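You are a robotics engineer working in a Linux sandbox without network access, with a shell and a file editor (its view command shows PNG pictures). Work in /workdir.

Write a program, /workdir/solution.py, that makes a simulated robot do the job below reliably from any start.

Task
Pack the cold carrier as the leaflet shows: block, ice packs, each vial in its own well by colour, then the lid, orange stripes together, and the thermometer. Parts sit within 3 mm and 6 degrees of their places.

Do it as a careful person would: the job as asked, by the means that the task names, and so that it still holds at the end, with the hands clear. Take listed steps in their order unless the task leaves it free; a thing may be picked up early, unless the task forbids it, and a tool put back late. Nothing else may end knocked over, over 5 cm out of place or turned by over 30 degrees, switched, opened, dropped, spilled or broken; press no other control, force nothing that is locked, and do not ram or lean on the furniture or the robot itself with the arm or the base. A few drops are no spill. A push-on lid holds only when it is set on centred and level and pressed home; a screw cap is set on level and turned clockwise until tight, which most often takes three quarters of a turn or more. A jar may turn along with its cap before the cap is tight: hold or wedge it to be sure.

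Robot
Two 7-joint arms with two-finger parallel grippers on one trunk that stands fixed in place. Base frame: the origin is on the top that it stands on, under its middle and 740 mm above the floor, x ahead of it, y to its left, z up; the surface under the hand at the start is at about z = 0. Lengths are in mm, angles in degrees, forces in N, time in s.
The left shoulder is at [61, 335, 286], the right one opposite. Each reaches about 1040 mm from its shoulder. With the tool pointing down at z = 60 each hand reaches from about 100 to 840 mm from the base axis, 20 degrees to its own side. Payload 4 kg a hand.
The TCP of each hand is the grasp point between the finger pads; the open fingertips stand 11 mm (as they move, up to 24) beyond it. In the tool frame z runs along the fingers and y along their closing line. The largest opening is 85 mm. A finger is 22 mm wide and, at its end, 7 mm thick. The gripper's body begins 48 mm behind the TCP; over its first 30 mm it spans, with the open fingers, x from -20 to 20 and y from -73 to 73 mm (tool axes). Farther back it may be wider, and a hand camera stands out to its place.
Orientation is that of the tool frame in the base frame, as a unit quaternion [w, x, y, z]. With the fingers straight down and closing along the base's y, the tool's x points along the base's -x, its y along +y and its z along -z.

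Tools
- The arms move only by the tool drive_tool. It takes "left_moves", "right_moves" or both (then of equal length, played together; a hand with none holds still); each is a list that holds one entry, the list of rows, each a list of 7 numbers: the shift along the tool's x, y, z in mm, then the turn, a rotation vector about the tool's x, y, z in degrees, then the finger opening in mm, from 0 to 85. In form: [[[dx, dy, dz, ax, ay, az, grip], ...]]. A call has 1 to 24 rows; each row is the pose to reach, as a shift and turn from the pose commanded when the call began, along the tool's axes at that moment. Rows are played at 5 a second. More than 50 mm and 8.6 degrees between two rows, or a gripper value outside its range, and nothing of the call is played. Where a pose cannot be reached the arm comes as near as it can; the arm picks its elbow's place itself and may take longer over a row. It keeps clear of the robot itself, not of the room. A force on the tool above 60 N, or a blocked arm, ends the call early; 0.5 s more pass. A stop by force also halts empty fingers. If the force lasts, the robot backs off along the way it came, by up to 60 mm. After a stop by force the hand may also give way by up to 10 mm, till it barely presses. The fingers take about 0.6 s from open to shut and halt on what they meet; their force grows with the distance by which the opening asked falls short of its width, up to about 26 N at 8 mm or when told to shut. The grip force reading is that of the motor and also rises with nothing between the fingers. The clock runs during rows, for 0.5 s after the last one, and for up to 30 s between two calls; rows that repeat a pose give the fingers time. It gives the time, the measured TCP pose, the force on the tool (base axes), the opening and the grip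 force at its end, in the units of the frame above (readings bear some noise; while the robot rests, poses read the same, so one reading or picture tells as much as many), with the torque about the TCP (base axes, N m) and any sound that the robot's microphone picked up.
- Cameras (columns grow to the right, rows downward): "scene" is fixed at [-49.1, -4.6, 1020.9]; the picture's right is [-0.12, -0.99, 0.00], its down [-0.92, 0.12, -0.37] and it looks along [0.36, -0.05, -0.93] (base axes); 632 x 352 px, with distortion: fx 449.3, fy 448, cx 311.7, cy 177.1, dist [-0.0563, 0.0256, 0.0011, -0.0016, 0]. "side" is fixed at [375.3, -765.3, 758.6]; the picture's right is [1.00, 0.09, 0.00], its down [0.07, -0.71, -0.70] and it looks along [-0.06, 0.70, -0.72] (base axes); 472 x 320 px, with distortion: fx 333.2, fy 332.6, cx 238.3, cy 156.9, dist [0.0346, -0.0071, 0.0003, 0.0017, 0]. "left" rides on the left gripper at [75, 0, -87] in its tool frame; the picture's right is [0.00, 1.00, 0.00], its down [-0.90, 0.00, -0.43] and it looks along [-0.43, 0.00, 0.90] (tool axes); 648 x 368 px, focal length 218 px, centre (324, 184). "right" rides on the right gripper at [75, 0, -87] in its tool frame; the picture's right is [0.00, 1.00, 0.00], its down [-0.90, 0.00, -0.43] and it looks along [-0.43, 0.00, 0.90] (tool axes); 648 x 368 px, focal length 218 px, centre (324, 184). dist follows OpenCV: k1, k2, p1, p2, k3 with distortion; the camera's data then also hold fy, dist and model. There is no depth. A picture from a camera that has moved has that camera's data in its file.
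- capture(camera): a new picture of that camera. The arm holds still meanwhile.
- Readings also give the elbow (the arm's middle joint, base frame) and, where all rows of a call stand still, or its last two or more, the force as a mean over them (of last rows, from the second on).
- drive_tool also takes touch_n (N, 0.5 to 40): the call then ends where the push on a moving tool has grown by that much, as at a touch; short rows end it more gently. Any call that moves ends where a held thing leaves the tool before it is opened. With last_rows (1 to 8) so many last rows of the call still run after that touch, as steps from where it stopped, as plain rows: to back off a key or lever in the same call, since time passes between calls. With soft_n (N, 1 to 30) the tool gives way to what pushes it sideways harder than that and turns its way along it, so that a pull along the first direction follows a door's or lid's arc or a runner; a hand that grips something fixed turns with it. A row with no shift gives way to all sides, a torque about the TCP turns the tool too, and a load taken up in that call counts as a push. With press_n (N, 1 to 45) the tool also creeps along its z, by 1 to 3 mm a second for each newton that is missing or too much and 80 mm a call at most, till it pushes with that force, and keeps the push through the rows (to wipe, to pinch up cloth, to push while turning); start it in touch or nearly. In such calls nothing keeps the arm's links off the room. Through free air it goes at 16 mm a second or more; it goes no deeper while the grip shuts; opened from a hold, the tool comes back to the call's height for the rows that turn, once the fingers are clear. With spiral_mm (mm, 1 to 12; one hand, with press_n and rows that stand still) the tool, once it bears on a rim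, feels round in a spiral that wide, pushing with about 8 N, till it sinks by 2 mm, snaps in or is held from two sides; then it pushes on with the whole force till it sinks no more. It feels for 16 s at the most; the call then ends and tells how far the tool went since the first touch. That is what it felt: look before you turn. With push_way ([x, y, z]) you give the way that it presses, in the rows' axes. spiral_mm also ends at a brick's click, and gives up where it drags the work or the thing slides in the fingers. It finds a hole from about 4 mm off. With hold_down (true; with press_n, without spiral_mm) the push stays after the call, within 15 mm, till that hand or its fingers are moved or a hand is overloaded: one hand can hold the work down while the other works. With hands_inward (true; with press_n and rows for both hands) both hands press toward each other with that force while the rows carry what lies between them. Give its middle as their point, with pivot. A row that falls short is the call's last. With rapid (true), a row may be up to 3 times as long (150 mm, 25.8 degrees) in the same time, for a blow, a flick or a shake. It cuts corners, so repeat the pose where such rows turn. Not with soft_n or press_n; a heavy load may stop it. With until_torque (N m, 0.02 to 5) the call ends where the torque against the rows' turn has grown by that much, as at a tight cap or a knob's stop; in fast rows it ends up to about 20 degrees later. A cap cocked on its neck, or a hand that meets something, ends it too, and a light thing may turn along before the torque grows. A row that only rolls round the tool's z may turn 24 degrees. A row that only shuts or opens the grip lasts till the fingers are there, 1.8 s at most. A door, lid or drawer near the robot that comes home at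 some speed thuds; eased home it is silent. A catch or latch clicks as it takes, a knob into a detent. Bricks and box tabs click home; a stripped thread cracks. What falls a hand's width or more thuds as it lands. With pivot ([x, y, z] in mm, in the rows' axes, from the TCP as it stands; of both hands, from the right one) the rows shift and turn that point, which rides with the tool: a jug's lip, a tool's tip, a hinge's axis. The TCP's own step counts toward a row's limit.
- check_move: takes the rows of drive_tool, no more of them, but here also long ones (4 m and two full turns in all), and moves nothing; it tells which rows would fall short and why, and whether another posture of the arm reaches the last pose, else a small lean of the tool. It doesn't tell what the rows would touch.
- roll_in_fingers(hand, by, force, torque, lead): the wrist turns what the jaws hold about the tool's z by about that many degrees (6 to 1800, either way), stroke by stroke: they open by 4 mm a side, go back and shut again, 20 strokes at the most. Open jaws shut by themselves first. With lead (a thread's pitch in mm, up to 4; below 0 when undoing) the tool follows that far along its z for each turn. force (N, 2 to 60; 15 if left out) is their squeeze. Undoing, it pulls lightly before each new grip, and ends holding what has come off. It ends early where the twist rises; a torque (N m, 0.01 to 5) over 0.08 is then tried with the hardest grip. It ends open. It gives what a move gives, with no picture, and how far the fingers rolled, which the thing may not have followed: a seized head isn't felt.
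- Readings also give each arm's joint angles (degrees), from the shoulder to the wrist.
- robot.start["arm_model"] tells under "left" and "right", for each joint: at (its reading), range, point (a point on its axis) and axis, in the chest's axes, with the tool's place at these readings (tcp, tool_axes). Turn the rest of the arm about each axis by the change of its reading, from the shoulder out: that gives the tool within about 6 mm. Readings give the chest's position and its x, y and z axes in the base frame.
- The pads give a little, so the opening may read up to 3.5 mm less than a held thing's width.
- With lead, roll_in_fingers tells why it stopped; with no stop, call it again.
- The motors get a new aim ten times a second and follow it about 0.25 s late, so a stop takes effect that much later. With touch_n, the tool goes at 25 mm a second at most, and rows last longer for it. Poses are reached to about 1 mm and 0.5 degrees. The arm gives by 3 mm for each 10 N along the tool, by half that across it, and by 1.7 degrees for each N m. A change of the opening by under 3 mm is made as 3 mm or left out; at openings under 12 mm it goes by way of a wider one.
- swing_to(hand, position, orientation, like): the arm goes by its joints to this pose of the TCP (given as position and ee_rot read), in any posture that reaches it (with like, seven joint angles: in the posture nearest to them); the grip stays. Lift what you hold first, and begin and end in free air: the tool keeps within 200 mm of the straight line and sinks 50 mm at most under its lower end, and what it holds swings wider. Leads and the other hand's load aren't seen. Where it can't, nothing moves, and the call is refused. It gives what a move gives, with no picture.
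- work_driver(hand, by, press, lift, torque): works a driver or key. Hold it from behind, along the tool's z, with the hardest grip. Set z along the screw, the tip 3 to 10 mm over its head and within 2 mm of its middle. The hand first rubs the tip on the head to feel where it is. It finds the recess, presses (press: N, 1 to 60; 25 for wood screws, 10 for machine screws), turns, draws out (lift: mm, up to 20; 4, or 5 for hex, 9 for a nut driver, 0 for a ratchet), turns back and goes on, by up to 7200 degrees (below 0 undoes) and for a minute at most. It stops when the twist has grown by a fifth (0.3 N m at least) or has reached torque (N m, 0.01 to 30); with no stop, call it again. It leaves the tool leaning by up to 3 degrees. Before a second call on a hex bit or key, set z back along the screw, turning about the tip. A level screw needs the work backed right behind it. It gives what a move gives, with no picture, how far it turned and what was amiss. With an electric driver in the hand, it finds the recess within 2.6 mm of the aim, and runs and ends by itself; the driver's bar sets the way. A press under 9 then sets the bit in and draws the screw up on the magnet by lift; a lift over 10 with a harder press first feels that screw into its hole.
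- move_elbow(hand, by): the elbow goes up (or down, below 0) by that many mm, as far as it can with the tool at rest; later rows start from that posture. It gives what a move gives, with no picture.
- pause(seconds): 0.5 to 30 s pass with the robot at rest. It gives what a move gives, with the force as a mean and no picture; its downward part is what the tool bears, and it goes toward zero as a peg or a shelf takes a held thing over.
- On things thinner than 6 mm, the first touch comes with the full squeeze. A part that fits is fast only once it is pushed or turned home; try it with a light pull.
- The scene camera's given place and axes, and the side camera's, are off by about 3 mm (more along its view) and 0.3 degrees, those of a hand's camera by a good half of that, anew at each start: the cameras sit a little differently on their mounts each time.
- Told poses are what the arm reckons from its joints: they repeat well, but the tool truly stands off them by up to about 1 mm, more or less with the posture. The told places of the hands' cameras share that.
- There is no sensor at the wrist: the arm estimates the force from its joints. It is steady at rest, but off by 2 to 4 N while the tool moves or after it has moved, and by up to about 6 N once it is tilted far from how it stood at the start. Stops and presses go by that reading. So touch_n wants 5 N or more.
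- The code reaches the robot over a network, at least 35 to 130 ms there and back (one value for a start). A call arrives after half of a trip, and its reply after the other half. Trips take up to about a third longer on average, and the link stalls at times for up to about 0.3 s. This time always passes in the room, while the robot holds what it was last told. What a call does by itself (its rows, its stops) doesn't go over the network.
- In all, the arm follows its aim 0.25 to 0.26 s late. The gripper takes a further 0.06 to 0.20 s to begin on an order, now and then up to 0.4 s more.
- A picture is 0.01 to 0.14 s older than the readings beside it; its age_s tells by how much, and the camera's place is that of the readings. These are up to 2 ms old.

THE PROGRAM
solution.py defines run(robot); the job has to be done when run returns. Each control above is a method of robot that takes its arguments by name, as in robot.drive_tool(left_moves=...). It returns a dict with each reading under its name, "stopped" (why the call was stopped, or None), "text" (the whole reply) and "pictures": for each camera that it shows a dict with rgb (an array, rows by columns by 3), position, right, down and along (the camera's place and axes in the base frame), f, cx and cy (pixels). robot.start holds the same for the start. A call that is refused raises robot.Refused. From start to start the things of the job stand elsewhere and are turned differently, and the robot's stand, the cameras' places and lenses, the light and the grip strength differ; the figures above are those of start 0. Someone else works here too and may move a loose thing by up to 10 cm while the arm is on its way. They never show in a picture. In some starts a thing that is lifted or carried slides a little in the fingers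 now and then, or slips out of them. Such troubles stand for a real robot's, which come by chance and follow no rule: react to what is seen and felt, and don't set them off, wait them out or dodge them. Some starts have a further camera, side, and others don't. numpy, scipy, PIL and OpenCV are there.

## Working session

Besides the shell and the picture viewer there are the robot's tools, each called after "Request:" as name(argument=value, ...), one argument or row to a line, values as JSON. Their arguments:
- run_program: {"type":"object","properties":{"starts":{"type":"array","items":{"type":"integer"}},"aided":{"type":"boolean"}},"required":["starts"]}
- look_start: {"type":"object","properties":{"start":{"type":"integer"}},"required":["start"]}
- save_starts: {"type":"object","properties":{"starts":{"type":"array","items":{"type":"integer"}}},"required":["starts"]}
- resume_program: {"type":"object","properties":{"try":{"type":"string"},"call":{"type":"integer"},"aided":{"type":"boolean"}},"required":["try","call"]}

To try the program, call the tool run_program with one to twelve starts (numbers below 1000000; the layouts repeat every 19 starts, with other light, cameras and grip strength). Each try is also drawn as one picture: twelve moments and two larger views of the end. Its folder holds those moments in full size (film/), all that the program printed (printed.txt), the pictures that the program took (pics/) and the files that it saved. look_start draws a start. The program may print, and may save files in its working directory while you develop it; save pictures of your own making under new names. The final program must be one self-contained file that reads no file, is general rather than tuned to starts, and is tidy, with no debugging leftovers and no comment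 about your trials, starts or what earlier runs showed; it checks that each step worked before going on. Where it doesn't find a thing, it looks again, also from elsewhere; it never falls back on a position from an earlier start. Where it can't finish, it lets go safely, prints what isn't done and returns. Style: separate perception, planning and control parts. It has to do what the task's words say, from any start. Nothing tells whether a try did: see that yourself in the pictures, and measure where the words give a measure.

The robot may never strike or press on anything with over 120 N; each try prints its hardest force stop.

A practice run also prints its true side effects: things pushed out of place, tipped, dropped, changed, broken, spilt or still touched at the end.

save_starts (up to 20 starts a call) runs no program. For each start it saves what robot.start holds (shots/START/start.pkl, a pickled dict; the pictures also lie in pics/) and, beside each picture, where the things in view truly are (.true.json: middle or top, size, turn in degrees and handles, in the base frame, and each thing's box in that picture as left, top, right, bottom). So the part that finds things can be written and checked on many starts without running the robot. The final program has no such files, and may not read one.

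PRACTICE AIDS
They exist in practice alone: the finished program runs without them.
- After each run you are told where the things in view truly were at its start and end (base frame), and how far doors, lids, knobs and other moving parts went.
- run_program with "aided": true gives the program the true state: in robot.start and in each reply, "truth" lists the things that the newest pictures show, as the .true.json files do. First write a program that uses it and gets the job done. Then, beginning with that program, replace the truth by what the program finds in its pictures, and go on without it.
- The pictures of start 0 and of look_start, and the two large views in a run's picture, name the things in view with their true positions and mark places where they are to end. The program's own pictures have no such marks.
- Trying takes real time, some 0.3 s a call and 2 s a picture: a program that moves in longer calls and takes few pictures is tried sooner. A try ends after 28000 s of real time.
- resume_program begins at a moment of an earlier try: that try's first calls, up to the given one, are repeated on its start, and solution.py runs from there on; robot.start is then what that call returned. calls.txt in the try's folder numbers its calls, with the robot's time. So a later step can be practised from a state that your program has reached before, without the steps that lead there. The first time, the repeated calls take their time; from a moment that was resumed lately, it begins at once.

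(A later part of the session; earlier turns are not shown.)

```bash
cd /workdir && ls . src dev runs | head -120 && wc -l src/* && cat build.sh
```

```text
.:
build.sh
dev
pics
runs
shots
solution.py
src
start0
view

dev:
ba.py
ba1.py
c1.py
cache.py
cl.py
cl0.py
data.py
dbg1.py
debug_tail.py
dims.py
dm2.py
dm3.py
ed.py
fcal.py
fcal2.py
fcal3.py
fe.py
fing.py
ins.py
ld.py
lds.py
lg.sh
lib0.py
lib1.py
lib2.py
mock.py
mont.py
p1.py
p2.py
p3.py
pk.py
rp.py
s1.py
s2.py
s3.py
sol.py
t1.py
t2.py
tab.py
th1.py
tr.py
tv.py
w1.py
w2.py
w3.py

runs:
002_start12
003_start0
006_start0
007_start0
008_start0
009_start59
009_start60
009_start61
009_start62
009_start63
009_start64
009_start65
009_start66
009_start67
009_start68
010_start69
010_start70
010_start71
010_start72
010_start73
010_start74
010_start75
010_start76
010_start77
011_start0
012_start0
013_start0
014_start0
014_start10
014_start11
014_start12
014_start2
014_start3
015_start10
015_start11
015_start12
015_start2
015_start3
015_start9
016_start2
016_start3
016_start9
017_start10
017_start11
017_start12
017_start13
017_start4
017_start9
018_start88
018_start90
018_start92
018_start93
018_start94
018_start96

src:
a_geometry.py
b_things.py
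c_perception.py
d_scene.py
  154 src/a_geometry.py
  125 src/b_things.py
  473 src/c_perception.py
  364 src/d_scene.py
  392 src/e_planning.py
  130 src/f_control.py
  355 src/g_job.py
 1993 total
#!/bin/bash
cd /workdir; cat src/[a-z]_*.py > dev/sol.py
if [ "$1" = final ]; then cp dev/sol.py solution.py; fi
if [ "$1" = debug ]; then cat dev/sol.py dev/debug_tail.py > solution.py; if [ -n "$2" ]; then sed -i "s/^_ONLY = .*/_ONLY = '$2'.split(',')/" solution.py; fi; fi
```

```bash
cd /workdir && cat src/a_geometry.py src/b_things.py
```

```text
"""Packs the cold carrier as its leaflet shows.

Lengths are in mm, angles in degrees, poses are 4 x 4 matrices in the base frame. The file has
five parts: geometry, the things of the job, perception, planning and control.
"""
import collections
import contextlib
import copy
import functools
import heapq
import itertools
from dataclasses import dataclass, field

import cv2
import numpy as np
from numpy.linalg import inv, norm
from scipy.optimize import least_squares
from scipy.spatial.transform import Rotation

# ======================================================================================
# Geometry
# ======================================================================================


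def shift(x=0.0, y=0.0, z=0.0):
    pose = np.eye(4)
    pose[:3, 3] = x, y, z
    return pose


def turn(x=0.0, y=0.0, z=0.0):
    """The pose that turns by a rotation vector."""
    pose = np.eye(4)
    pose[:3, :3] = cv2.Rodrigues(np.radians([x, y, z]))[0]
    return pose


def rotation_vector(pose):
    return np.degrees(Rotation.from_matrix(pose[:3, :3]).as_rotvec())


def carry(pose, points):
    """Points of a pose's own frame in the outer frame; a stack of poses gives a stack."""
    if pose.ndim == 2:
        return points @ pose[:3, :3].T + pose[:3, 3]
    return points @ pose[:, :3, :3].transpose(0, 2, 1) + pose[:, None, :3, 3]


def heading(vector):
    return np.degrees(np.arctan2(vector[1], vector[0]))


def wrap(angle):
    return (angle + 180) % 360 - 180


def tilt(pose):
    """The angle between a pose's z axis and straight up."""
    return np.degrees(np.arccos(np.clip(pose[2, 2], -1, 1)))


def apart(first, second):
    """The distance and the angle between two poses."""
    between = inv(first) @ second
    return norm(between[:3, 3]), norm(rotation_vector(between))


def unit(vectors):
    return vectors / np.maximum(norm(vectors, axis=-1, keepdims=True), 1e-9)


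def spots(xs, ys, zs):
    return np.array(list(itertools.product(xs, ys, zs)), float)


class Prism:
    """An upright prism whose section is a rounded rectangle or a circle. Its upper and lower
    edges are rounded off by the bevel."""

    def __init__(self, length, width, radius, bottom, top, x=0.0, y=0.0, bevel=0.0):
        self.radius, self.bottom, self.top, self.bevel = radius, bottom, top, bevel
        self.middle = np.array([x, y, (bottom + top) / 2])
        self.half = np.array([length, width, top - bottom]) / 2
        self.core = self.half[:2] - radius

    def ring(self, spacing):
        """Points round the section, their outward normals and the length that each stands for."""
        points, normals, lengths = [], [], []
        for quarter, corner in enumerate(self.core * [[1, 1], [-1, 1], [-1, -1], [1, -1]]):
            out = np.array([np.cos(quarter * np.pi / 2), np.sin(quarter * np.pi / 2)])
            back = np.array([out[1], -out[0]])
            straight, arc = 2 * self.core[1 - quarter % 2], self.radius * np.pi / 2
            count = int(np.ceil(straight / spacing))
            for k in range(count):
                points.append(corner + self.radius * out + back * straight * (k + 0.5) / count)
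                normals.append(out)
                lengths.append(straight / count)
            count = round(arc / spacing) if self.core.any() else max(2, round(arc / spacing))
            for k in range(count):
                angle = (quarter + (k + 0.5) / count) * np.pi / 2
                normals.append([np.cos(angle), np.sin(angle)])
                points.append(corner + self.radius * np.array(normals[-1]))
                lengths.append(arc / count)
        return np.array(points) + self.middle[:2], np.array(normals), np.array(lengths)

    def flank(self, eyes, side):
        """Where the section's outline turns away from each eye, on its left or right side."""
        eyes = eyes[:, :2] - self.middle[:2]
        point = np.zeros_like(eyes)
        for _ in range(3):
            normal = unit(point - eyes)[:, ::-1] * [-side, side]
            point = np.sign(normal) * self.core + self.radius * normal
        return point + self.middle[:2], (np.abs(eyes) > self.half[:2] + 5).any(axis=1)

    def distance(self, points):
        """The distance of points from the prism, below zero inside it."""
        offset = np.abs(points - self.middle)
        flat = offset[..., :2] - self.core
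        sideways = (np.hypot(*np.moveaxis(np.maximum(flat, 0), -1, 0))
                    + np.minimum(flat.max(axis=-1), 0) - self.radius)
        upward = offset[..., 2] - self.half[2]
        return (np.hypot(np.maximum(sideways, 0), np.maximum(upward, 0))
                + np.minimum(np.maximum(sideways, upward), 0))

    def hides(self, points, eye, margin):
        """Whether the prism, grown by the margin, stands between each point and the eye."""
        start, ray = points - self.middle, eye - points + 1e-9
        half = self.half + margin
        if self.core.any():
            half[:2] -= 0.3 * self.radius * (margin < 0)
        ends = np.array([(-half - start) / ray, (half - start) / ray])
        enter = np.maximum(ends.min(axis=0).max(axis=-1), 0)
        leave = np.minimum(ends.max(axis=0).min(axis=-1), 1)
        if self.core.any():
            return enter < leave
        start, ray = start[..., :2], ray[..., :2]
        nearest = np.clip(-(start * ray).sum(-1) / (ray * ray).sum(-1), enter, leave)
        return (enter < leave) & (norm(start + nearest[..., None] * ray, axis=-1) < half[0])

    def surface(self, spacing):
        """Points all over the prism's sides and ends."""
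        ring = self.ring(spacing)[0] - self.middle[:2]
        levels = np.linspace(-1, 1, 1 + int(np.ceil(2 * self.half[2] / spacing)))
        scales = np.linspace(1, 0, 1 + int(np.ceil(self.half[:2].min() / spacing)))[1:]
        rings = [(1, level) for level in levels] + list(itertools.product(scales, (-1, 1)))
        return self.middle + np.vstack([
            np.column_stack([ring * scale, np.full(len(ring), level * self.half[2])])
            for scale, level in rings])


def cylinder(diameter, bottom, top, x=0.0, y=0.0, bevel=0.0):
    return Prism(diameter, diameter, diameter / 2, bottom, top, x, y, bevel)


# ======================================================================================
# The things of the job. Each has its frame in the middle of its foot, with z up.
# ======================================================================================

UPRIGHT = [(0, 0)]


@dataclass(eq=False)
class Shape:
    solids: list                                 # prisms that make up its body
    marks: list = field(default_factory=list)    # (flat prism, 1 if darker inside, -1 if lighter)
    patches: list = field(default_factory=list)  # (colour, points that show it)
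    rests: list = (UPRIGHT,)                     # groups of tilts (about x, y), likeliest first
    steady: tuple = ((0, 0),)                    # tilts in which to set it down, best first
    sinks: tuple = (0,)                          # how deep it may stand in a board
    sure: float = 0.45                           # the share of edges that leaves no doubt
    seams: tuple = ()                            # heights at which solids meet without an edge
    marks_only: bool = False                     # the solids' edges are not to be seen
    outlines: dict = field(default_factory=dict)

    def __post_init__(self):
        self.skin = np.vstack([solid.surface(min(12.0, solid.half.max())) for solid in self.solids])
        self.middle = (self.skin.min(axis=0) + self.skin.max(axis=0)) / 2
        self.height = self.skin[:, 2].max()
        self.girth = np.ptp(self.skin[:, :2], axis=0).min()
        self.reach = norm(self.skin - self.middle, axis=1).max()
        self.round = not any(solid.core.any() for solid in self.solids)
        self.probes = self.middle + self.reach * spots(*([[0], [0], (-1, 1)] if self.round
                                                         else [(-1, 1), [0], (0, 1)]))


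@dataclass(eq=False)
class Thing:
    name: str
    shape: Shape
    pose: np.ndarray = None
    last_place: np.ndarray = None                # where it was when it was lost
    turn_known: bool = False                     # of the thermometer: its needle has been seen
    doubtful: bool = False                       # the pictures bear its pose out only weakly
    refuted: list = field(default_factory=list)  # places where it seemed to be but wasn't

    @property
    def middle(self):
        return carry(self.pose, self.shape.middle)


WELLS = {"green": (-34, 14), "red": (0, 14), "white": (34, 14),
         "yellow": (-34, -14), "black": (0, -14), "blue": (34, -14)}
SLOTS = (-68, 68)
PORT = (56, 34)
BOARD_TOP = 16
NEEDLE_ANGLE = 30

BASE = Shape(
    [Prism(195.1, 115.1, 11.3, 0.7, 41.7), Prism(170.2, 89.2, 2.3, 41.7, 52)],
    [(Prism(99.4, 55.2, 0, 51.5, 51.5), 1), (Prism(160, 6, 0, 42.4, 42.4, y=-53), 0)]
    + [(Prism(19.3, 57, 0, 51.5, 51.5, x=x), 1) for x in SLOTS],
    [("orange", spots((-70, -35, 0, 35, 70), [-53], [42.5])),
     ("dark", spots((-70, 0, 70), (-36, 36), [52]))])
BLOCK = Shape(
    [Prism(97, 53.2, 1.5, 1, 42)],
    [(cylinder(14.3, 42, 42, x, y), 1) for x, y in WELLS.values()],
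    [("dim", spots((-34, 0, 34), (-14, 14), [42])), ("plain", spots((-17, 17), (-14, 14), [42]))],
    rests=[UPRIGHT, [(25, 0), (0, 20)], [(90, 0), (0, 90), (180, 0)]],
    steady=((0, 0), (0, 90), (90, 0), (180, 0)))
ICE_PACK = Shape(
    [Prism(17.9, 55.6, 5, 2.5, 63.5)],
    patches=[("ice", spots((-5, 5), (-22, 0, 22), (20, 40, 60)))],
    rests=[UPRIGHT, [(0, 90), (90, 0)], [(0, 35), (0, 70), (45, 0)]],
    steady=((0, 0), (90, 0), (0, 90)), sinks=(0, 12), sure=0.4)
LID = Shape(
    [Prism(196, 116, 12.8, 0, 69.3), Prism(58, 15.1, 2.2, 70, 92.5)],
    [(cylinder(18.5, 69.8, 69.8, *PORT), -1), (cylinder(6, 69.8, 69.8, *PORT), 1)],
    [("navy", spots((-88, -50, 88), (-48, 0, 48), [70])), ("dark", spots((-20, 0, 20), [0], [92])),
     ("plain", spots((52, 60), (30, 38), [70]))],
    rests=[UPRIGHT, [(18, 0), (-18, 0), (0, 14), (0, -14)]])
VIAL = [cylinder(13, 39, 50), cylinder(12.4, 12, 37), cylinder(12, 1.5, 12)]
VIALS = {colour: Shape(
    VIAL, seams=(12, 37, 39) if colour == "white" else (),
    patches=[("plain", spots([0], [0], (43, 49))) if colour == "white" else
             (colour, spots([0], [0], (16, 24, 31, 43, 49)))],
    rests=[UPRIGHT, [(90, 0)], [(180, 0), (60, 0), (120, 0)]],
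    steady=((0, 0), (90, 0)), sinks=(0, 12), sure=0.4)
    for colour in WELLS}
THERMOMETER = Shape(
    [cylinder(32, 34, 48, bevel=1.5), cylinder(4, 0.5, 36, bevel=2)],
    [(cylinder(28.8, 48, 48), -1)],
    rests=[UPRIGHT + [(180, 0)], [(90, 0)], [(40, 0), (68, 0)]],
    steady=((90, 0), (180, 0)), sinks=(12,), sure=0.4)
BOARD = Shape(
    [Prism(260, 280, 6, 0, 15.5)],
    patches=[("cream", np.vstack([spots((-120, 120), (-130, -65, 0, 65, 130), [16]),
                                  spots((-60, 0, 60), (-130, 130), [16])]))])
VIAL_HOLES = Shape(
    BOARD.solids, [(cylinder(14.5, 16, 16, x, y), 1) for x in (-75, 0, 75) for y in (-25, -90)],
    marks_only=True)
VIAL_BOARD = Shape(BOARD.solids + [cylinder(16, 16, 38, 75, 75)], VIAL_HOLES.marks, BOARD.patches)
LEAFLET = Shape(
    [Prism(420, 300, 0, -100, 0, y=150)], [(Prism(420, 300, 0, 0, 0, y=150), -1)],
    [("cream", spots((-205, -70, 70, 205), (5, 50), [0]))], marks_only=True)
# Finer shapes for what shows only from as near as a thing in the fingers is.
CLOSE_UPS = {
    ICE_PACK: Shape(ICE_PACK.solids, [(Prism(13.6, 51.6, 3, 66, 66), 0)], ICE_PACK.patches),
    THERMOMETER: Shape(THERMOMETER.solids, THERMOMETER.marks + [(cylinder(2.6, 48.5, 48.5), 1)])}
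LEAFLET_STANCE = shift(z=5) @ turn(z=-90) @ turn(x=60)

# The leaflet: each part in its order, with its seat in the frame of the carrier's base, the part
# that has the hole for it, and how deep it goes into that hole.
Step = collections.namedtuple("Step", "seat support depth")
STEPS = {"block": Step(shift(z=24), "base", 28),
         "first ice pack": Step(shift(SLOTS[0], 0, 16), "base", 36),
         "second ice pack": Step(shift(SLOTS[1], 0, 16), "base", 36),
         **{f"{colour} vial": Step(shift(*well, 40), "block", 26) for colour, well in WELLS.items()},
         "lid": Step(shift(z=42), "base", 10),
         "thermometer": Step(shift(*PORT, 78), "lid", 35)}


def symmetries(shape):
    """The turns that leave a shape looking the same."""
    if shape.round:
        return [turn(z=angle) for angle in range(0, 360, 15)]
    turns = {LID: [], BLOCK: [(0, 0, 180)], ICE_PACK: [(0, 0, 180), (180, 0, 0), (0, 180, 0)]}[shape]
    return [shift(*shape.middle) @ turn(*axes) @ shift(*-shape.middle) for axes in [(0, 0, 0)] + turns]
```

```bash
cd /workdir && cat src/c_perception.py
```

```text
# ======================================================================================
# Perception
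# ======================================================================================

HUES = {"red": (0, 18), "orange": (-38, 16), "yellow": (-79, 16), "green": (-140, 22),
        "blue": (120, 16), "navy": (137, 12), "ice": (156, 10)}
SHADES = {"cream": (0, 0.25), "plain": (-0.5, -0.1), "dim": (0.2, -0.3), "dark": (-0.15, -0.5),
          "black": (-0.15, -0.5)}
CAMERA_MOUNT = shift(75.1, 0, -87.1) @ turn(y=-25.49) @ turn(z=90)


def fingertip(opening):
    """How far the fingertips stand beyond the TCP."""
    return np.sqrt(57.15 ** 2 - (opening / 2 - 5.8) ** 2) - 32.8


def finger_pieces(opening):
    """The corners of the convex pieces of both fingers, in the tool frame."""
    y, z = opening / 2, fingertip(opening)
    pad = [(11, y, z), (11, y + 7, z), (11, y + 8, z - 38), (11, y, z - 38)]
    links = [(12, y + 7, z - 19), (12, y + 12, z - 19), (13.5, y + 32, z - 52),
             (13.5, y / 2 + 54, -100), (19.5, 5, -88), (19.5, y + 1, z - 42)]
    return [np.vstack([np.multiply(piece, (x, side, 1)) for x in (-1, 1)])
            for piece in (pad, links) for side in (-1, 1)]


def sample(image, uv, smooth=True):
    """The image's values at a two-dimensional array of places."""
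    return cv2.remap(image, uv.astype(np.float32), None,
                     cv2.INTER_LINEAR if smooth else cv2.INTER_NEAREST)


class View:
    """A picture of a hand camera with the camera's pose, and what is derived from it."""

    def __init__(self, picture, camera, opening):
        self.camera, self.eye = camera, camera[:3, 3]
        self.distance = self.eye[2]  # about how far away the things in it are
        self.focal = picture["f"]
        self.centre = np.array([picture["cx"], picture["cy"]]) - 0.5
        self.rgb = picture["rgb"].astype(np.float32)
        red, green, blue = np.moveaxis(self.rgb, -1, 0)
        self.channels = np.dstack([0.3 * red + 0.59 * green + 0.11 * blue,
                                   1.5 * (red - green), 0.75 * (red + green) - 1.5 * blue])
        self.channels[..., 1:] = cv2.GaussianBlur(self.channels[..., 1:], (0, 0), 0.6)
        self.clear = self._clear_of_gripper(opening)
        self.edges, self.noise = self._find_edges()
        self.maps, self.spreads = {}, {}

    def _clear_of_gripper(self, opening):
        clear = np.ones(self.rgb.shape[:2], np.uint8)
        for piece in finger_pieces(opening):
            uv = self.pixels(carry(inv(CAMERA_MOUNT), piece))
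            cv2.fillConvexPoly(clear, cv2.convexHull(np.round(uv).astype(np.int32)), 0)
        clear[int(self.centre[1] + 0.64 * self.focal):] = 0
        return cv2.erode(clear, np.ones((5, 5)), borderValue=0)

    def _find_edges(self):
        """Thin edges as vectors of their doubled angle, and the slope that the grain causes."""
        smooth = cv2.GaussianBlur(self.channels, (0, 0), 0.8)
        dx, dy = (cv2.Sobel(smooth, cv2.CV_32F, *order, scale=1 / 8) for order in ((1, 0), (0, 1)))
        doubled = (dx * dx - dy * dy).sum(axis=2) + 2j * (dx * dy).sum(axis=2)
        slope, angle = np.sqrt(np.abs(doubled)), np.angle(doubled)
        noise = max(1.5, 2.0 * float(np.median(slope[self.clear > 0])))
        grid = np.dstack(np.indices(slope.shape)[::-1])
        across = np.dstack([np.cos(angle / 2), np.sin(angle / 2)])
        near, far = ([sample(slope, grid + side * step * across) for side in (-1, 1)]
                     for step in (1.0, 3.0))
        ridge = (slope - np.minimum(*far)).clip(0) * (slope >= np.maximum(*near)) * self.clear
        weight = ridge ** 2 / (ridge ** 2 + noise ** 2)
        return np.dstack([weight * np.cos(angle), weight * np.sin(angle)]), noise

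    def spread_edges(self, blur):
        """The edges, widened so that a line that passes nearby still meets them."""
        if blur not in self.spreads:
            spread = cv2.GaussianBlur(self.edges, (0, 0), blur) * (2.5 * blur)
            self.spreads[blur] = spread / np.maximum(norm(spread, axis=2, keepdims=True), 1)
        return self.spreads[blur]

    def likeness(self, colour):
        """How much each pixel has that colour, from 0 to 1, whatever the light is like."""
        if "chroma" not in self.maps:
            logs = np.log(cv2.GaussianBlur(self.rgb, (0, 0), 0.6) + 5)
            chroma = (logs[..., 0] - logs[..., 1]) + 1j * (logs[..., 2] - logs[..., 1])
            grey = (np.abs(chroma + 0.12j) < 0.2) & (self.clear > 0)
            cast = np.median(chroma[grey].real) + 1j * np.median(chroma[grey].imag)
            self.maps["chroma"] = chroma - cast
            self.maps["light"] = logs[..., 1] - np.median(logs[..., 1][grey])
        if colour not in self.maps:
            chroma, light = self.maps["chroma"], self.maps["light"]
            vivid = np.clip((np.abs(chroma) - 0.14) / 0.16, 0, 1)
            if colour in HUES:
                hue, width = HUES[colour]
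                like = vivid * np.exp(-0.5 * (wrap(np.angle(chroma, deg=True) - hue) / width) ** 2)
            else:
                start, full = SHADES[colour]
                like = (1 - vivid) * np.clip((light - start) / (full - start), 0, 1)
            self.maps[colour] = like.astype(np.float32)
        return self.maps[colour]

    def from_tool(self, tool):
        """A copy of the view that is told in the frame of the tool, to look at its load."""
        view = copy.copy(self)
        view.camera = inv(tool) @ self.camera
        view.eye, view.distance = view.camera[:3, 3], 160
        return view

    def past(self, load):
        """A copy of the view with the part masked out that a thing in the hand covers."""
        kept = np.ones_like(self.clear)
        for solid in load.shape.solids:
            uv = self.pixels(carry(inv(self.camera) @ load.pose, solid.surface(12)))
            cv2.fillConvexPoly(kept, cv2.convexHull(np.round(uv).astype(np.int32)), 0)
        view = copy.copy(self)
        view.clear = self.clear * cv2.erode(kept, np.ones((7, 7)))
        view.edges, view.spreads = self.edges * view.clear[..., None], {}
        return view

    def without(self, things):
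        """A copy of the view that lacks the edges which these things account for."""
        kept = np.ones_like(self.clear)
        for thing in things:
            outline = Outline.of(thing.shape, 2.0)
            points, _, uv, _, length = (a[0] for a in outline.project(self, thing.pose[None]))
            shown = (length > 0) & (outline.large | (thing.shape.reach < 30))
            shown[shown] = ~outline.hidden(self, thing.pose, points[shown], [])
            columns, rows = np.round(uv[shown]).astype(int).T
            kept[rows, columns] = 0
            if thing.shape is LEAFLET:
                face = carry(inv(self.camera) @ thing.pose, LEAFLET.marks[0][0].surface(30))
                if (face[:, 2] > 20).any():
                    corners = np.round(self.pixels(face[face[:, 2] > 20])).astype(np.int32)
                    cv2.fillConvexPoly(kept, cv2.convexHull(corners), 0)
        view = copy.copy(self)
        view.edges, view.spreads = self.edges * cv2.erode(kept, np.ones((5, 5)))[..., None], {}
        return view

    def colours(self, image, points):
        """The values of an image of this view at points of the base frame."""
        uv = self.pixels(carry(inv(self.camera), points))
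        return np.concatenate([sample(image, uv[None, first:first + 30000])[0]
                               for first in range(0, len(uv), 30000)])

    def pixels(self, points):
        """Where points of the camera's frame lie in the picture."""
        return points[..., :2] / np.maximum(points[..., 2:], 1) * self.focal + self.centre

    def shows(self, points):
        """Whether points of the base frame lie in the picture, clear of the gripper."""
        uv = self.pixels(carry(inv(self.camera), np.reshape(points, (-1, 3))))
        column, row = np.round(uv).astype(int).T
        rows, columns = self.clear.shape
        return self.clear[row.clip(0, rows - 1), column.clip(0, columns - 1)] > 0

    def is_near(self, points, shape):
        """Whether a shape at each of the points is near enough to be worth looking for."""
        return norm(points - self.eye, axis=1) < 1.35 * self.distance + shape.reach

    def hidden(self, points, things):
        """Whether one of the things stands in front of each point of the base frame."""
        hidden = np.zeros(points.shape[:-1], bool)
        for thing in things:
            back = inv(thing.pose)
            own, eye = carry(back, points), carry(back, self.eye)
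            for solid in thing.shape.solids:
                hidden |= solid.hides(own, eye, 0.5 if solid.top > 20 else -0.5)
        return hidden


class Outline:
    """Points along all the edges that a shape may show."""

    def __init__(self, shape, spacing):
        self.shape = shape
        solids = [] if shape.marks_only else shape.solids
        rings = [(solid, height, face, 1, 0) for solid in solids
                 for height, face in ((solid.top, 1), (solid.bottom, -1))
                 if solid.half[:2].max() > spacing / 2 and height not in shape.seams]
        rings += [(mark, mark.top, 1, 0, darker) for mark, darker in shape.marks]
        rows = [[x, y, height, -ny, nx, 0, nx * sided, ny * sided, face, length, darker,
                 prism.bevel, prism.half.max() > 20]
                for prism, height, face, sided, darker in rings
                for (x, y), (nx, ny), length in zip(*prism.ring(spacing))]
        self.flanks = []
        for solid, side in itertools.product(solids, (-1, 1)):
            count = int(np.ceil(2 * solid.half[2] / spacing))
            length = 2 * (solid.half[2] - solid.bevel) / count
            self.flanks.append((solid, side, slice(len(rows), len(rows) + count)))
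            rows += [[0, 0, solid.bottom + solid.bevel + (k + 0.5) * length, 0, 0, 1, 0, 0, 0,
                      length, 0, 0, solid.half.max() > 20] for k in range(count)]
        rows = np.array(rows, np.float32)
        self.points, self.tangents, self.sides = rows[:, :3], rows[:, 3:6], rows[:, 6:8]
        self.faces, self.lengths, self.darker, self.bevels = rows[:, 8:12].T
        self.large = rows[:, 12] > 0

    @classmethod
    def of(cls, shape, spacing):
        if spacing not in shape.outlines:
            shape.outlines[spacing] = cls(shape, spacing)
        return shape.outlines[spacing]

    def project(self, view, poses):
        """For a stack of poses: the points in the shape's frame and in the camera's, their
        pixels, the edges' directions there, and the length in pixels that each point shows."""
        local = (inv(view.camera) @ poses).astype(np.float32)
        eyes = -np.einsum("nij,ni->nj", local[:, :3, :3], local[:, :3, 3])
        beside = eyes[:, :2] @ self.sides.T - (self.points[:, :2] * self.sides).sum(axis=1)
        over = (eyes[:, 2:] - self.points[:, 2]) * self.faces
        facing = (beside > 0) | (over > 0)
        points = np.tile(self.points, (len(poses), 1, 1))
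        if self.bevels.any():
            slant = np.arctan2(np.abs(over) * (beside * over < 0), np.abs(beside))
            points[..., :2] += (self.bevels * (np.sin(slant) - 1))[..., None] * self.sides
            points[..., 2] += self.bevels * (np.cos(slant) - 1) * self.faces
        for solid, side, span in self.flanks:
            place, outside = solid.flank(eyes, side)
            points[:, span, :2], facing[:, span] = place[:, None], outside[:, None]
        seen = carry(local, points)
        depth = np.maximum(seen[..., 2:], 1)
        rays = seen[..., :2] / depth
        tangents = self.tangents @ local[:, :3, :3].transpose(0, 2, 1)
        along = (tangents[..., :2] - rays * tangents[..., 2:]) * (view.focal / depth)
        scale = np.hypot(along[..., 0], along[..., 1]) + 1e-6
        uv = rays * view.focal + view.centre.astype(np.float32)
        length = facing * sample(view.clear, uv, smooth=False) * scale * self.lengths
        return points, seen, uv, along / scale[..., None], length

    def hidden(self, view, pose, points, others):
        """Which of the points the shape's own body or other things hide."""
        eye = carry(inv(pose), view.eye)
        hidden = view.hidden(carry(pose, points), others)
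        for solid in self.shape.solids:
            hidden |= solid.hides(points, eye, -1.2)
        return hidden


def in_sight(shape, poses, view):
    """The indices of the poses that the view shows from nearby, in handy portions."""
    middles = carry(poses, shape.middle[None])[:, 0]
    chosen = np.flatnonzero(view.is_near(middles, shape) & (view.shows(middles) | (shape.reach > 80)))
    return [chosen[first:first + 2000] for first in range(0, len(chosen), 2000)]


def rate_places(shape, places, views):
    """A quick measure of how many of the views show any edges round each place."""
    sums = np.zeros((2, len(places)))
    for view in views:
        blur = 0.5 * shape.reach * view.focal / view.distance
        clear_edges = (norm(view.edges, axis=2) > 0.55).astype(np.float32)
        busy = np.minimum(cv2.GaussianBlur(clear_edges, (0, 0), blur) * blur / 0.5, 1)
        shown = view.shows(places) & view.is_near(places, shape)
        if shown.any():
            sums[:, shown] += [view.colours(busy, places[shown]), np.ones(shown.sum())]
    return sums[0] / (sums[1] + 0.3)


def rate_colours(shape, poses, views):
    """A quick measure of how well the views show the shape's colours at each pose."""
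    sums = np.zeros((2, max(1, len(shape.patches)), len(poses)))
    for view in views if shape.patches else ():
        for part in in_sight(shape, poses, view):
            local = inv(view.camera) @ poses[part]
            for index, (colour, points) in enumerate(shape.patches):
                uv = view.pixels(carry(local, points))
                clear = sample(view.clear, uv, smooth=False)
                sums[0, index, part] += (sample(view.likeness(colour), uv) * clear).mean(axis=1)
                sums[1, index, part] += clear.mean(axis=1)
    return (sums[0] / (sums[1] + 0.3)).mean(axis=0)


def rate_edges(shape, poses, views, step):
    """A quick measure of how well the views show the shape's edges within a step of each pose."""
    outline = Outline.of(shape, max(9.0, round(shape.reach / 2.5)))
    matched, total = np.zeros((2, len(poses)))
    for view in views:
        blur = max(0.7, round(step * view.focal / view.distance * 0.8) / 2)
        for part in in_sight(shape, poses, view):
            _, _, uv, along, length = outline.project(view, poses[part])
            matched[part] += (edge_match(view, blur, uv, along) * length).sum(axis=1)
            total[part] += length.sum(axis=1)
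    return matched / (total + 2 * shape.reach)


def edge_match(view, blur, uv, along):
    """1 where the picture has an edge in that direction, -1 where one runs across it."""
    found = sample(view.spread_edges(blur), uv)
    x, y = along[..., 0], along[..., 1]
    return found[..., 0] * (y * y - x * x) - found[..., 1] * (2 * x * y)


def judge(shape, pose, views, others, held=False):
    """The share of the shape's visible edges and colours that the views bear out, and the
    length of those edges in pixels. Edges across the main direction count apart, since a long
    line alone proves little. Of a held thing, those from finger to finger count most, and
    shades of grey not at all, since it is in the hand's shadow."""
    outline = Outline.of(shape, 2.0 if shape.reach < 50 else 5.0)
    patches = [patch for patch in shape.patches if patch[0] in HUES or not held]
    matched, total = np.zeros((2, 2))
    colours = np.zeros((len(patches), 2))
    for view in views:
        points, _, uv, along, length = outline.project(view, pose[None])
        if not length.any():
            continue
        length = length[0] * ~outline.hidden(view, pose, points[0], others)
        doubled = (along[0] @ [1, 1j]) ** 2
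        lengthwise = doubled.real < 0.5 if held else (doubled * np.conj(doubled @ length)).real > 0
        groups = np.array([lengthwise, ~lengthwise]) * length
        matched += groups @ edge_match(view, 0.9, uv, along)[0]
        total += groups.sum(axis=1)
        for sums, (colour, points) in zip(colours, patches):
            points = carry(pose, points)
            shown = view.shows(points) & ~view.hidden(points, others)
            sums += view.colours(view.likeness(colour), points) @ shown, shown.sum()
    colour = np.mean([like / count for like, count in colours if count] or [1.0])
    weights = (0.3, 0.7) if held else (0.6, 0.4)
    return matched / (total + shape.reach / 2) @ weights, colour, total.sum()


def clutter(shape, pose, views):
    """The share of a shape's surroundings that is covered with edges."""
    ring = cylinder(2, 0, 0).ring(0.17)[1] @ np.eye(2, 3)
    points = carry(pose, shape.middle) + np.vstack([ring * (shape.reach + gap) for gap in (8, 14, 20, 26)])
    busy = np.concatenate([norm(view.colours(view.spread_edges(0.9), points), axis=1)[view.shows(points)]
                           for view in views]) > 0.45
    return busy.sum() / (len(busy) + 1)


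def find_steps(view, uv, normals, darker, reach):
    """The distance along each normal to the clearest step in colour, and its clearness."""
    offsets = np.arange(-reach - 2, reach + 2.01, 0.25)
    line = uv[:, None] + offsets[:, None] * normals[:, None]
    aside = normals[:, None, ::-1] * [0.7, -0.7]
    profile = (sample(view.channels, line + aside) + sample(view.channels, line - aside)) / 2
    kernel = np.arange(-7, 8) * np.exp(-0.5 * (np.arange(-7, 8) / 2.4) ** 2)
    change = cv2.filter2D(profile, -1, kernel[None] * 4 / (kernel @ np.arange(-7, 8)))
    slope = norm(change, axis=2) * (change[..., 0] * darker[:, None] >= 0)
    before, here, after = slope[:, 7:-9], slope[:, 8:-8], slope[:, 9:-7]
    merit = np.sqrt(here) * np.exp(-(offsets[8:-8] / reach) ** 2) * (here > before) * (here >= after)
    best = np.arange(len(uv)), merit.argmax(axis=1)
    before, here, after = before[best], here[best], after[best]
    fraction = 0.5 * (before - after) / np.minimum(before - 2 * here + after, -1e-6)
    clearness = (merit[best] > 0) * here ** 2 / (here ** 2 + (2 * view.noise) ** 2)
    return offsets[8:-8][best[1]] + 0.25 * fraction.clip(-1, 1), clearness


def fit(shape, guess, views, others, freedom, reaches=(4, 3, 2, 1.5, 1.5), pivot=None):
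    """Moves a guessed pose till the shape's edges lie on those of the views.

    freedom tells how far the pivot, by default the shape's middle, may shift along, and the
    shape turn about, the axes of the views' frame.
    """
    outline = Outline.of(shape, 2.0 if shape.reach < 50 else 5.0)
    pivot = shape.middle if pivot is None else pivot
    middle = carry(guess, pivot)
    stiffness = np.diag(1 / np.square(freedom, dtype=float))
    pose, change, hidden = guess, np.zeros(6), {}
    for reach in reaches:
        rows, misses, weights = [], [], []
        for view in views:
            points, seen, uv, along, length = (a[0] for a in outline.project(view, pose[None]))
            if not length.any():
                continue
            if view not in hidden or reach == reaches[2]:
                hidden[view] = outline.hidden(view, pose, points, others)
            use = (length > 0.2) & ~hidden[view]
            if not use.any():
                continue
            normals, seen = along[use, ::-1] * [-1, 1], seen[use]
            offset, clearness = find_steps(view, uv[use], normals, outline.darker[use], reach)
            depthwise = -(normals * seen[:, :2]).sum(axis=1) / seen[:, 2]
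            pull = np.column_stack([normals, depthwise]) * view.focal / seen[:, 2:]
            pull = pull @ view.camera[:3, :3].T
            lever = (points[use] - pivot) @ pose[:3, :3].T
            rows.append(np.hstack([pull, np.radians(np.cross(lever, pull))]))
            misses.append(offset)
            weights.append(clearness * np.minimum(length[use], 3) * (1 + np.abs(outline.darker[use])))
        if not rows:
            break
        rows, misses, weights = np.vstack(rows), np.concatenate(misses), np.concatenate(weights)
        step = np.zeros(6)
        for scale in reach * np.array([0.6, 0.4, 0.25, 0.25]):
            weighted = rows.T * (weights / (1 + ((misses - rows @ step) / scale) ** 2) ** 2)
            step = np.linalg.solve(weighted @ rows + stiffness, weighted @ misses - stiffness @ change)
        change += step
        pose = shift(*(middle + change[:3])) @ turn(*change[3:]) @ shift(*-middle) @ guess
    return pose


def best_apart(poses, scores, count, spacing, shape):
    """The best poses, leaving out those that nearly repeat a better one."""
    order = np.argsort(-scores)[:40 * count]
    probes = carry(poses[order], shape.probes).reshape(len(order), -1)
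    kept, open_ = [], np.ones(len(order), bool)
    while open_.any() and len(kept) < count:
        kept.append(open_.argmax())
        open_ &= np.abs(probes - probes[kept[-1]]).max(axis=1) > spacing
    return poses[order[kept]], scores[order[kept]]


def search(shape, poses, views, step, freedom):
    """The likeliest poses of a shape, closed in on from a stack of poses that lie a step apart."""
    colours = rate_colours(shape, poses, views)
    likely = colours >= (0.6 if shape.reach < 150 else 0.4) * colours.max()
    poses = poses[likely]
    scores = rate_edges(shape, poses, views, step) + 0.5 * colours[likely]
    dice = np.random.default_rng(0)
    loose = np.array(freedom) > 1
    beam, finalists = (90, 14) if shape.reach < 40 else (30, 5)
    while step > 1.2:
        poses, scores = best_apart(poses, scores, beam, 1.5 * step, shape)
        step, beam = step / 1.6, max(finalists, int(beam / 1.6))
        for _ in range(2):
            moves = dice.uniform(-1, 1, (len(poses), 24, 6)) * loose * step
            moves[:, 0] = 0
            turns = Rotation.from_rotvec(moves[..., 3:].reshape(-1, 3) / shape.reach).as_matrix()
            trials = np.repeat(poses, 24, axis=0)
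            middles = carry(trials, shape.middle[None])[:, 0] + moves[..., :3].reshape(-1, 3)
            trials[:, :3, :3] = turns @ trials[:, :3, :3]
            trials[:, :3, 3] = middles - trials[:, :3, :3] @ shape.middle
            rated = rate_edges(shape, trials, views, step) + 0.5 * rate_colours(shape, trials, views)
            rated = rated.reshape(-1, 24)
            poses = trials.reshape(-1, 24, 4, 4)[np.arange(len(poses)), rated.argmax(axis=1)]
            scores = rated.max(axis=1)
    return best_apart(poses, scores, finalists, 4, shape)[0]


def stances(shape, tilts, step):
    """Poses of a shape that rests at the origin with one of the tilts, facing any way."""
    poses = []
    for lean in tilts:
        pose = turn(*lean)
        middle, low = carry(pose, shape.middle), carry(pose, shape.skin)[:, 2].min()
        pose = shift(-middle[0], -middle[1], -low * any(lean)) @ pose
        count = int(np.ceil(2 * np.pi * shape.reach / (1.5 * step)))
        if shape.round and lean[0] % 180 == 0:
            count = 1
        poses += [turn(z=360 * k / count) @ pose for k in range(count)]
    return np.array(poses)


def calibrate(pictures):
    """How a hand camera truly sits in its told frame, from pictures of the open finger pads."""
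    lines = [((7, 42.87, 11.45), (-7, 42.87, 11.45), 10, 1),
             ((-11, 42.87, 4), (-11, 42.87, -23), 14, 1),
             ((11, 44.25, 4), (11, 44.25, -23), 14, -1),
             ((11, 49.5, -8), (11, 49.5, -23), 8, 1),
             ((11, 46, -26.13), (11, 48.5, -26.13), 4, -1)]
    points = np.vstack([np.linspace(first, last, count) for first, last, count, _ in lines])
    tangents = np.vstack([[np.subtract(last, first)] * count for first, last, count, _ in lines])
    darker = np.concatenate([[sign] * count for _, _, count, sign in lines])
    points, tangents = (np.vstack([half, half * [1, -1, 1]]) for half in (points, unit(tangents)))
    darker = np.concatenate([darker, -darker])

    def solve(view):
        def project(error, spots_):
            return view.pixels(carry(inv(CAMERA_MOUNT @ shift(*error[:3]) @ turn(*error[3:6])), spots_))

        error = np.zeros(7)
        for reach in (7, 4, 2.5, 2):
            uv = project(error, points)
            normals = unit(project(error, points + 0.1 * tangents) - uv)[:, ::-1] * [-1, 1]
            normals *= darker[:, None]
            offset, clearness = find_steps(view, uv, normals, np.ones(len(uv)), reach)
            found = uv + offset[:, None] * normals
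            error = least_squares(lambda e: np.concatenate([
                np.sqrt(clearness) * (((found - project(e, points)) * normals).sum(1) - e[6]) / 0.15,
                e / [1.2, 1.2, 1.2, 0.1, 0.1, 0.1, 0.3]]), error, loss="soft_l1").x
        return error

    error = np.median([solve(View(picture, np.eye(4), 85)) for picture in pictures], axis=0)
    return shift(*error[:3]) @ turn(*error[3:6])
```

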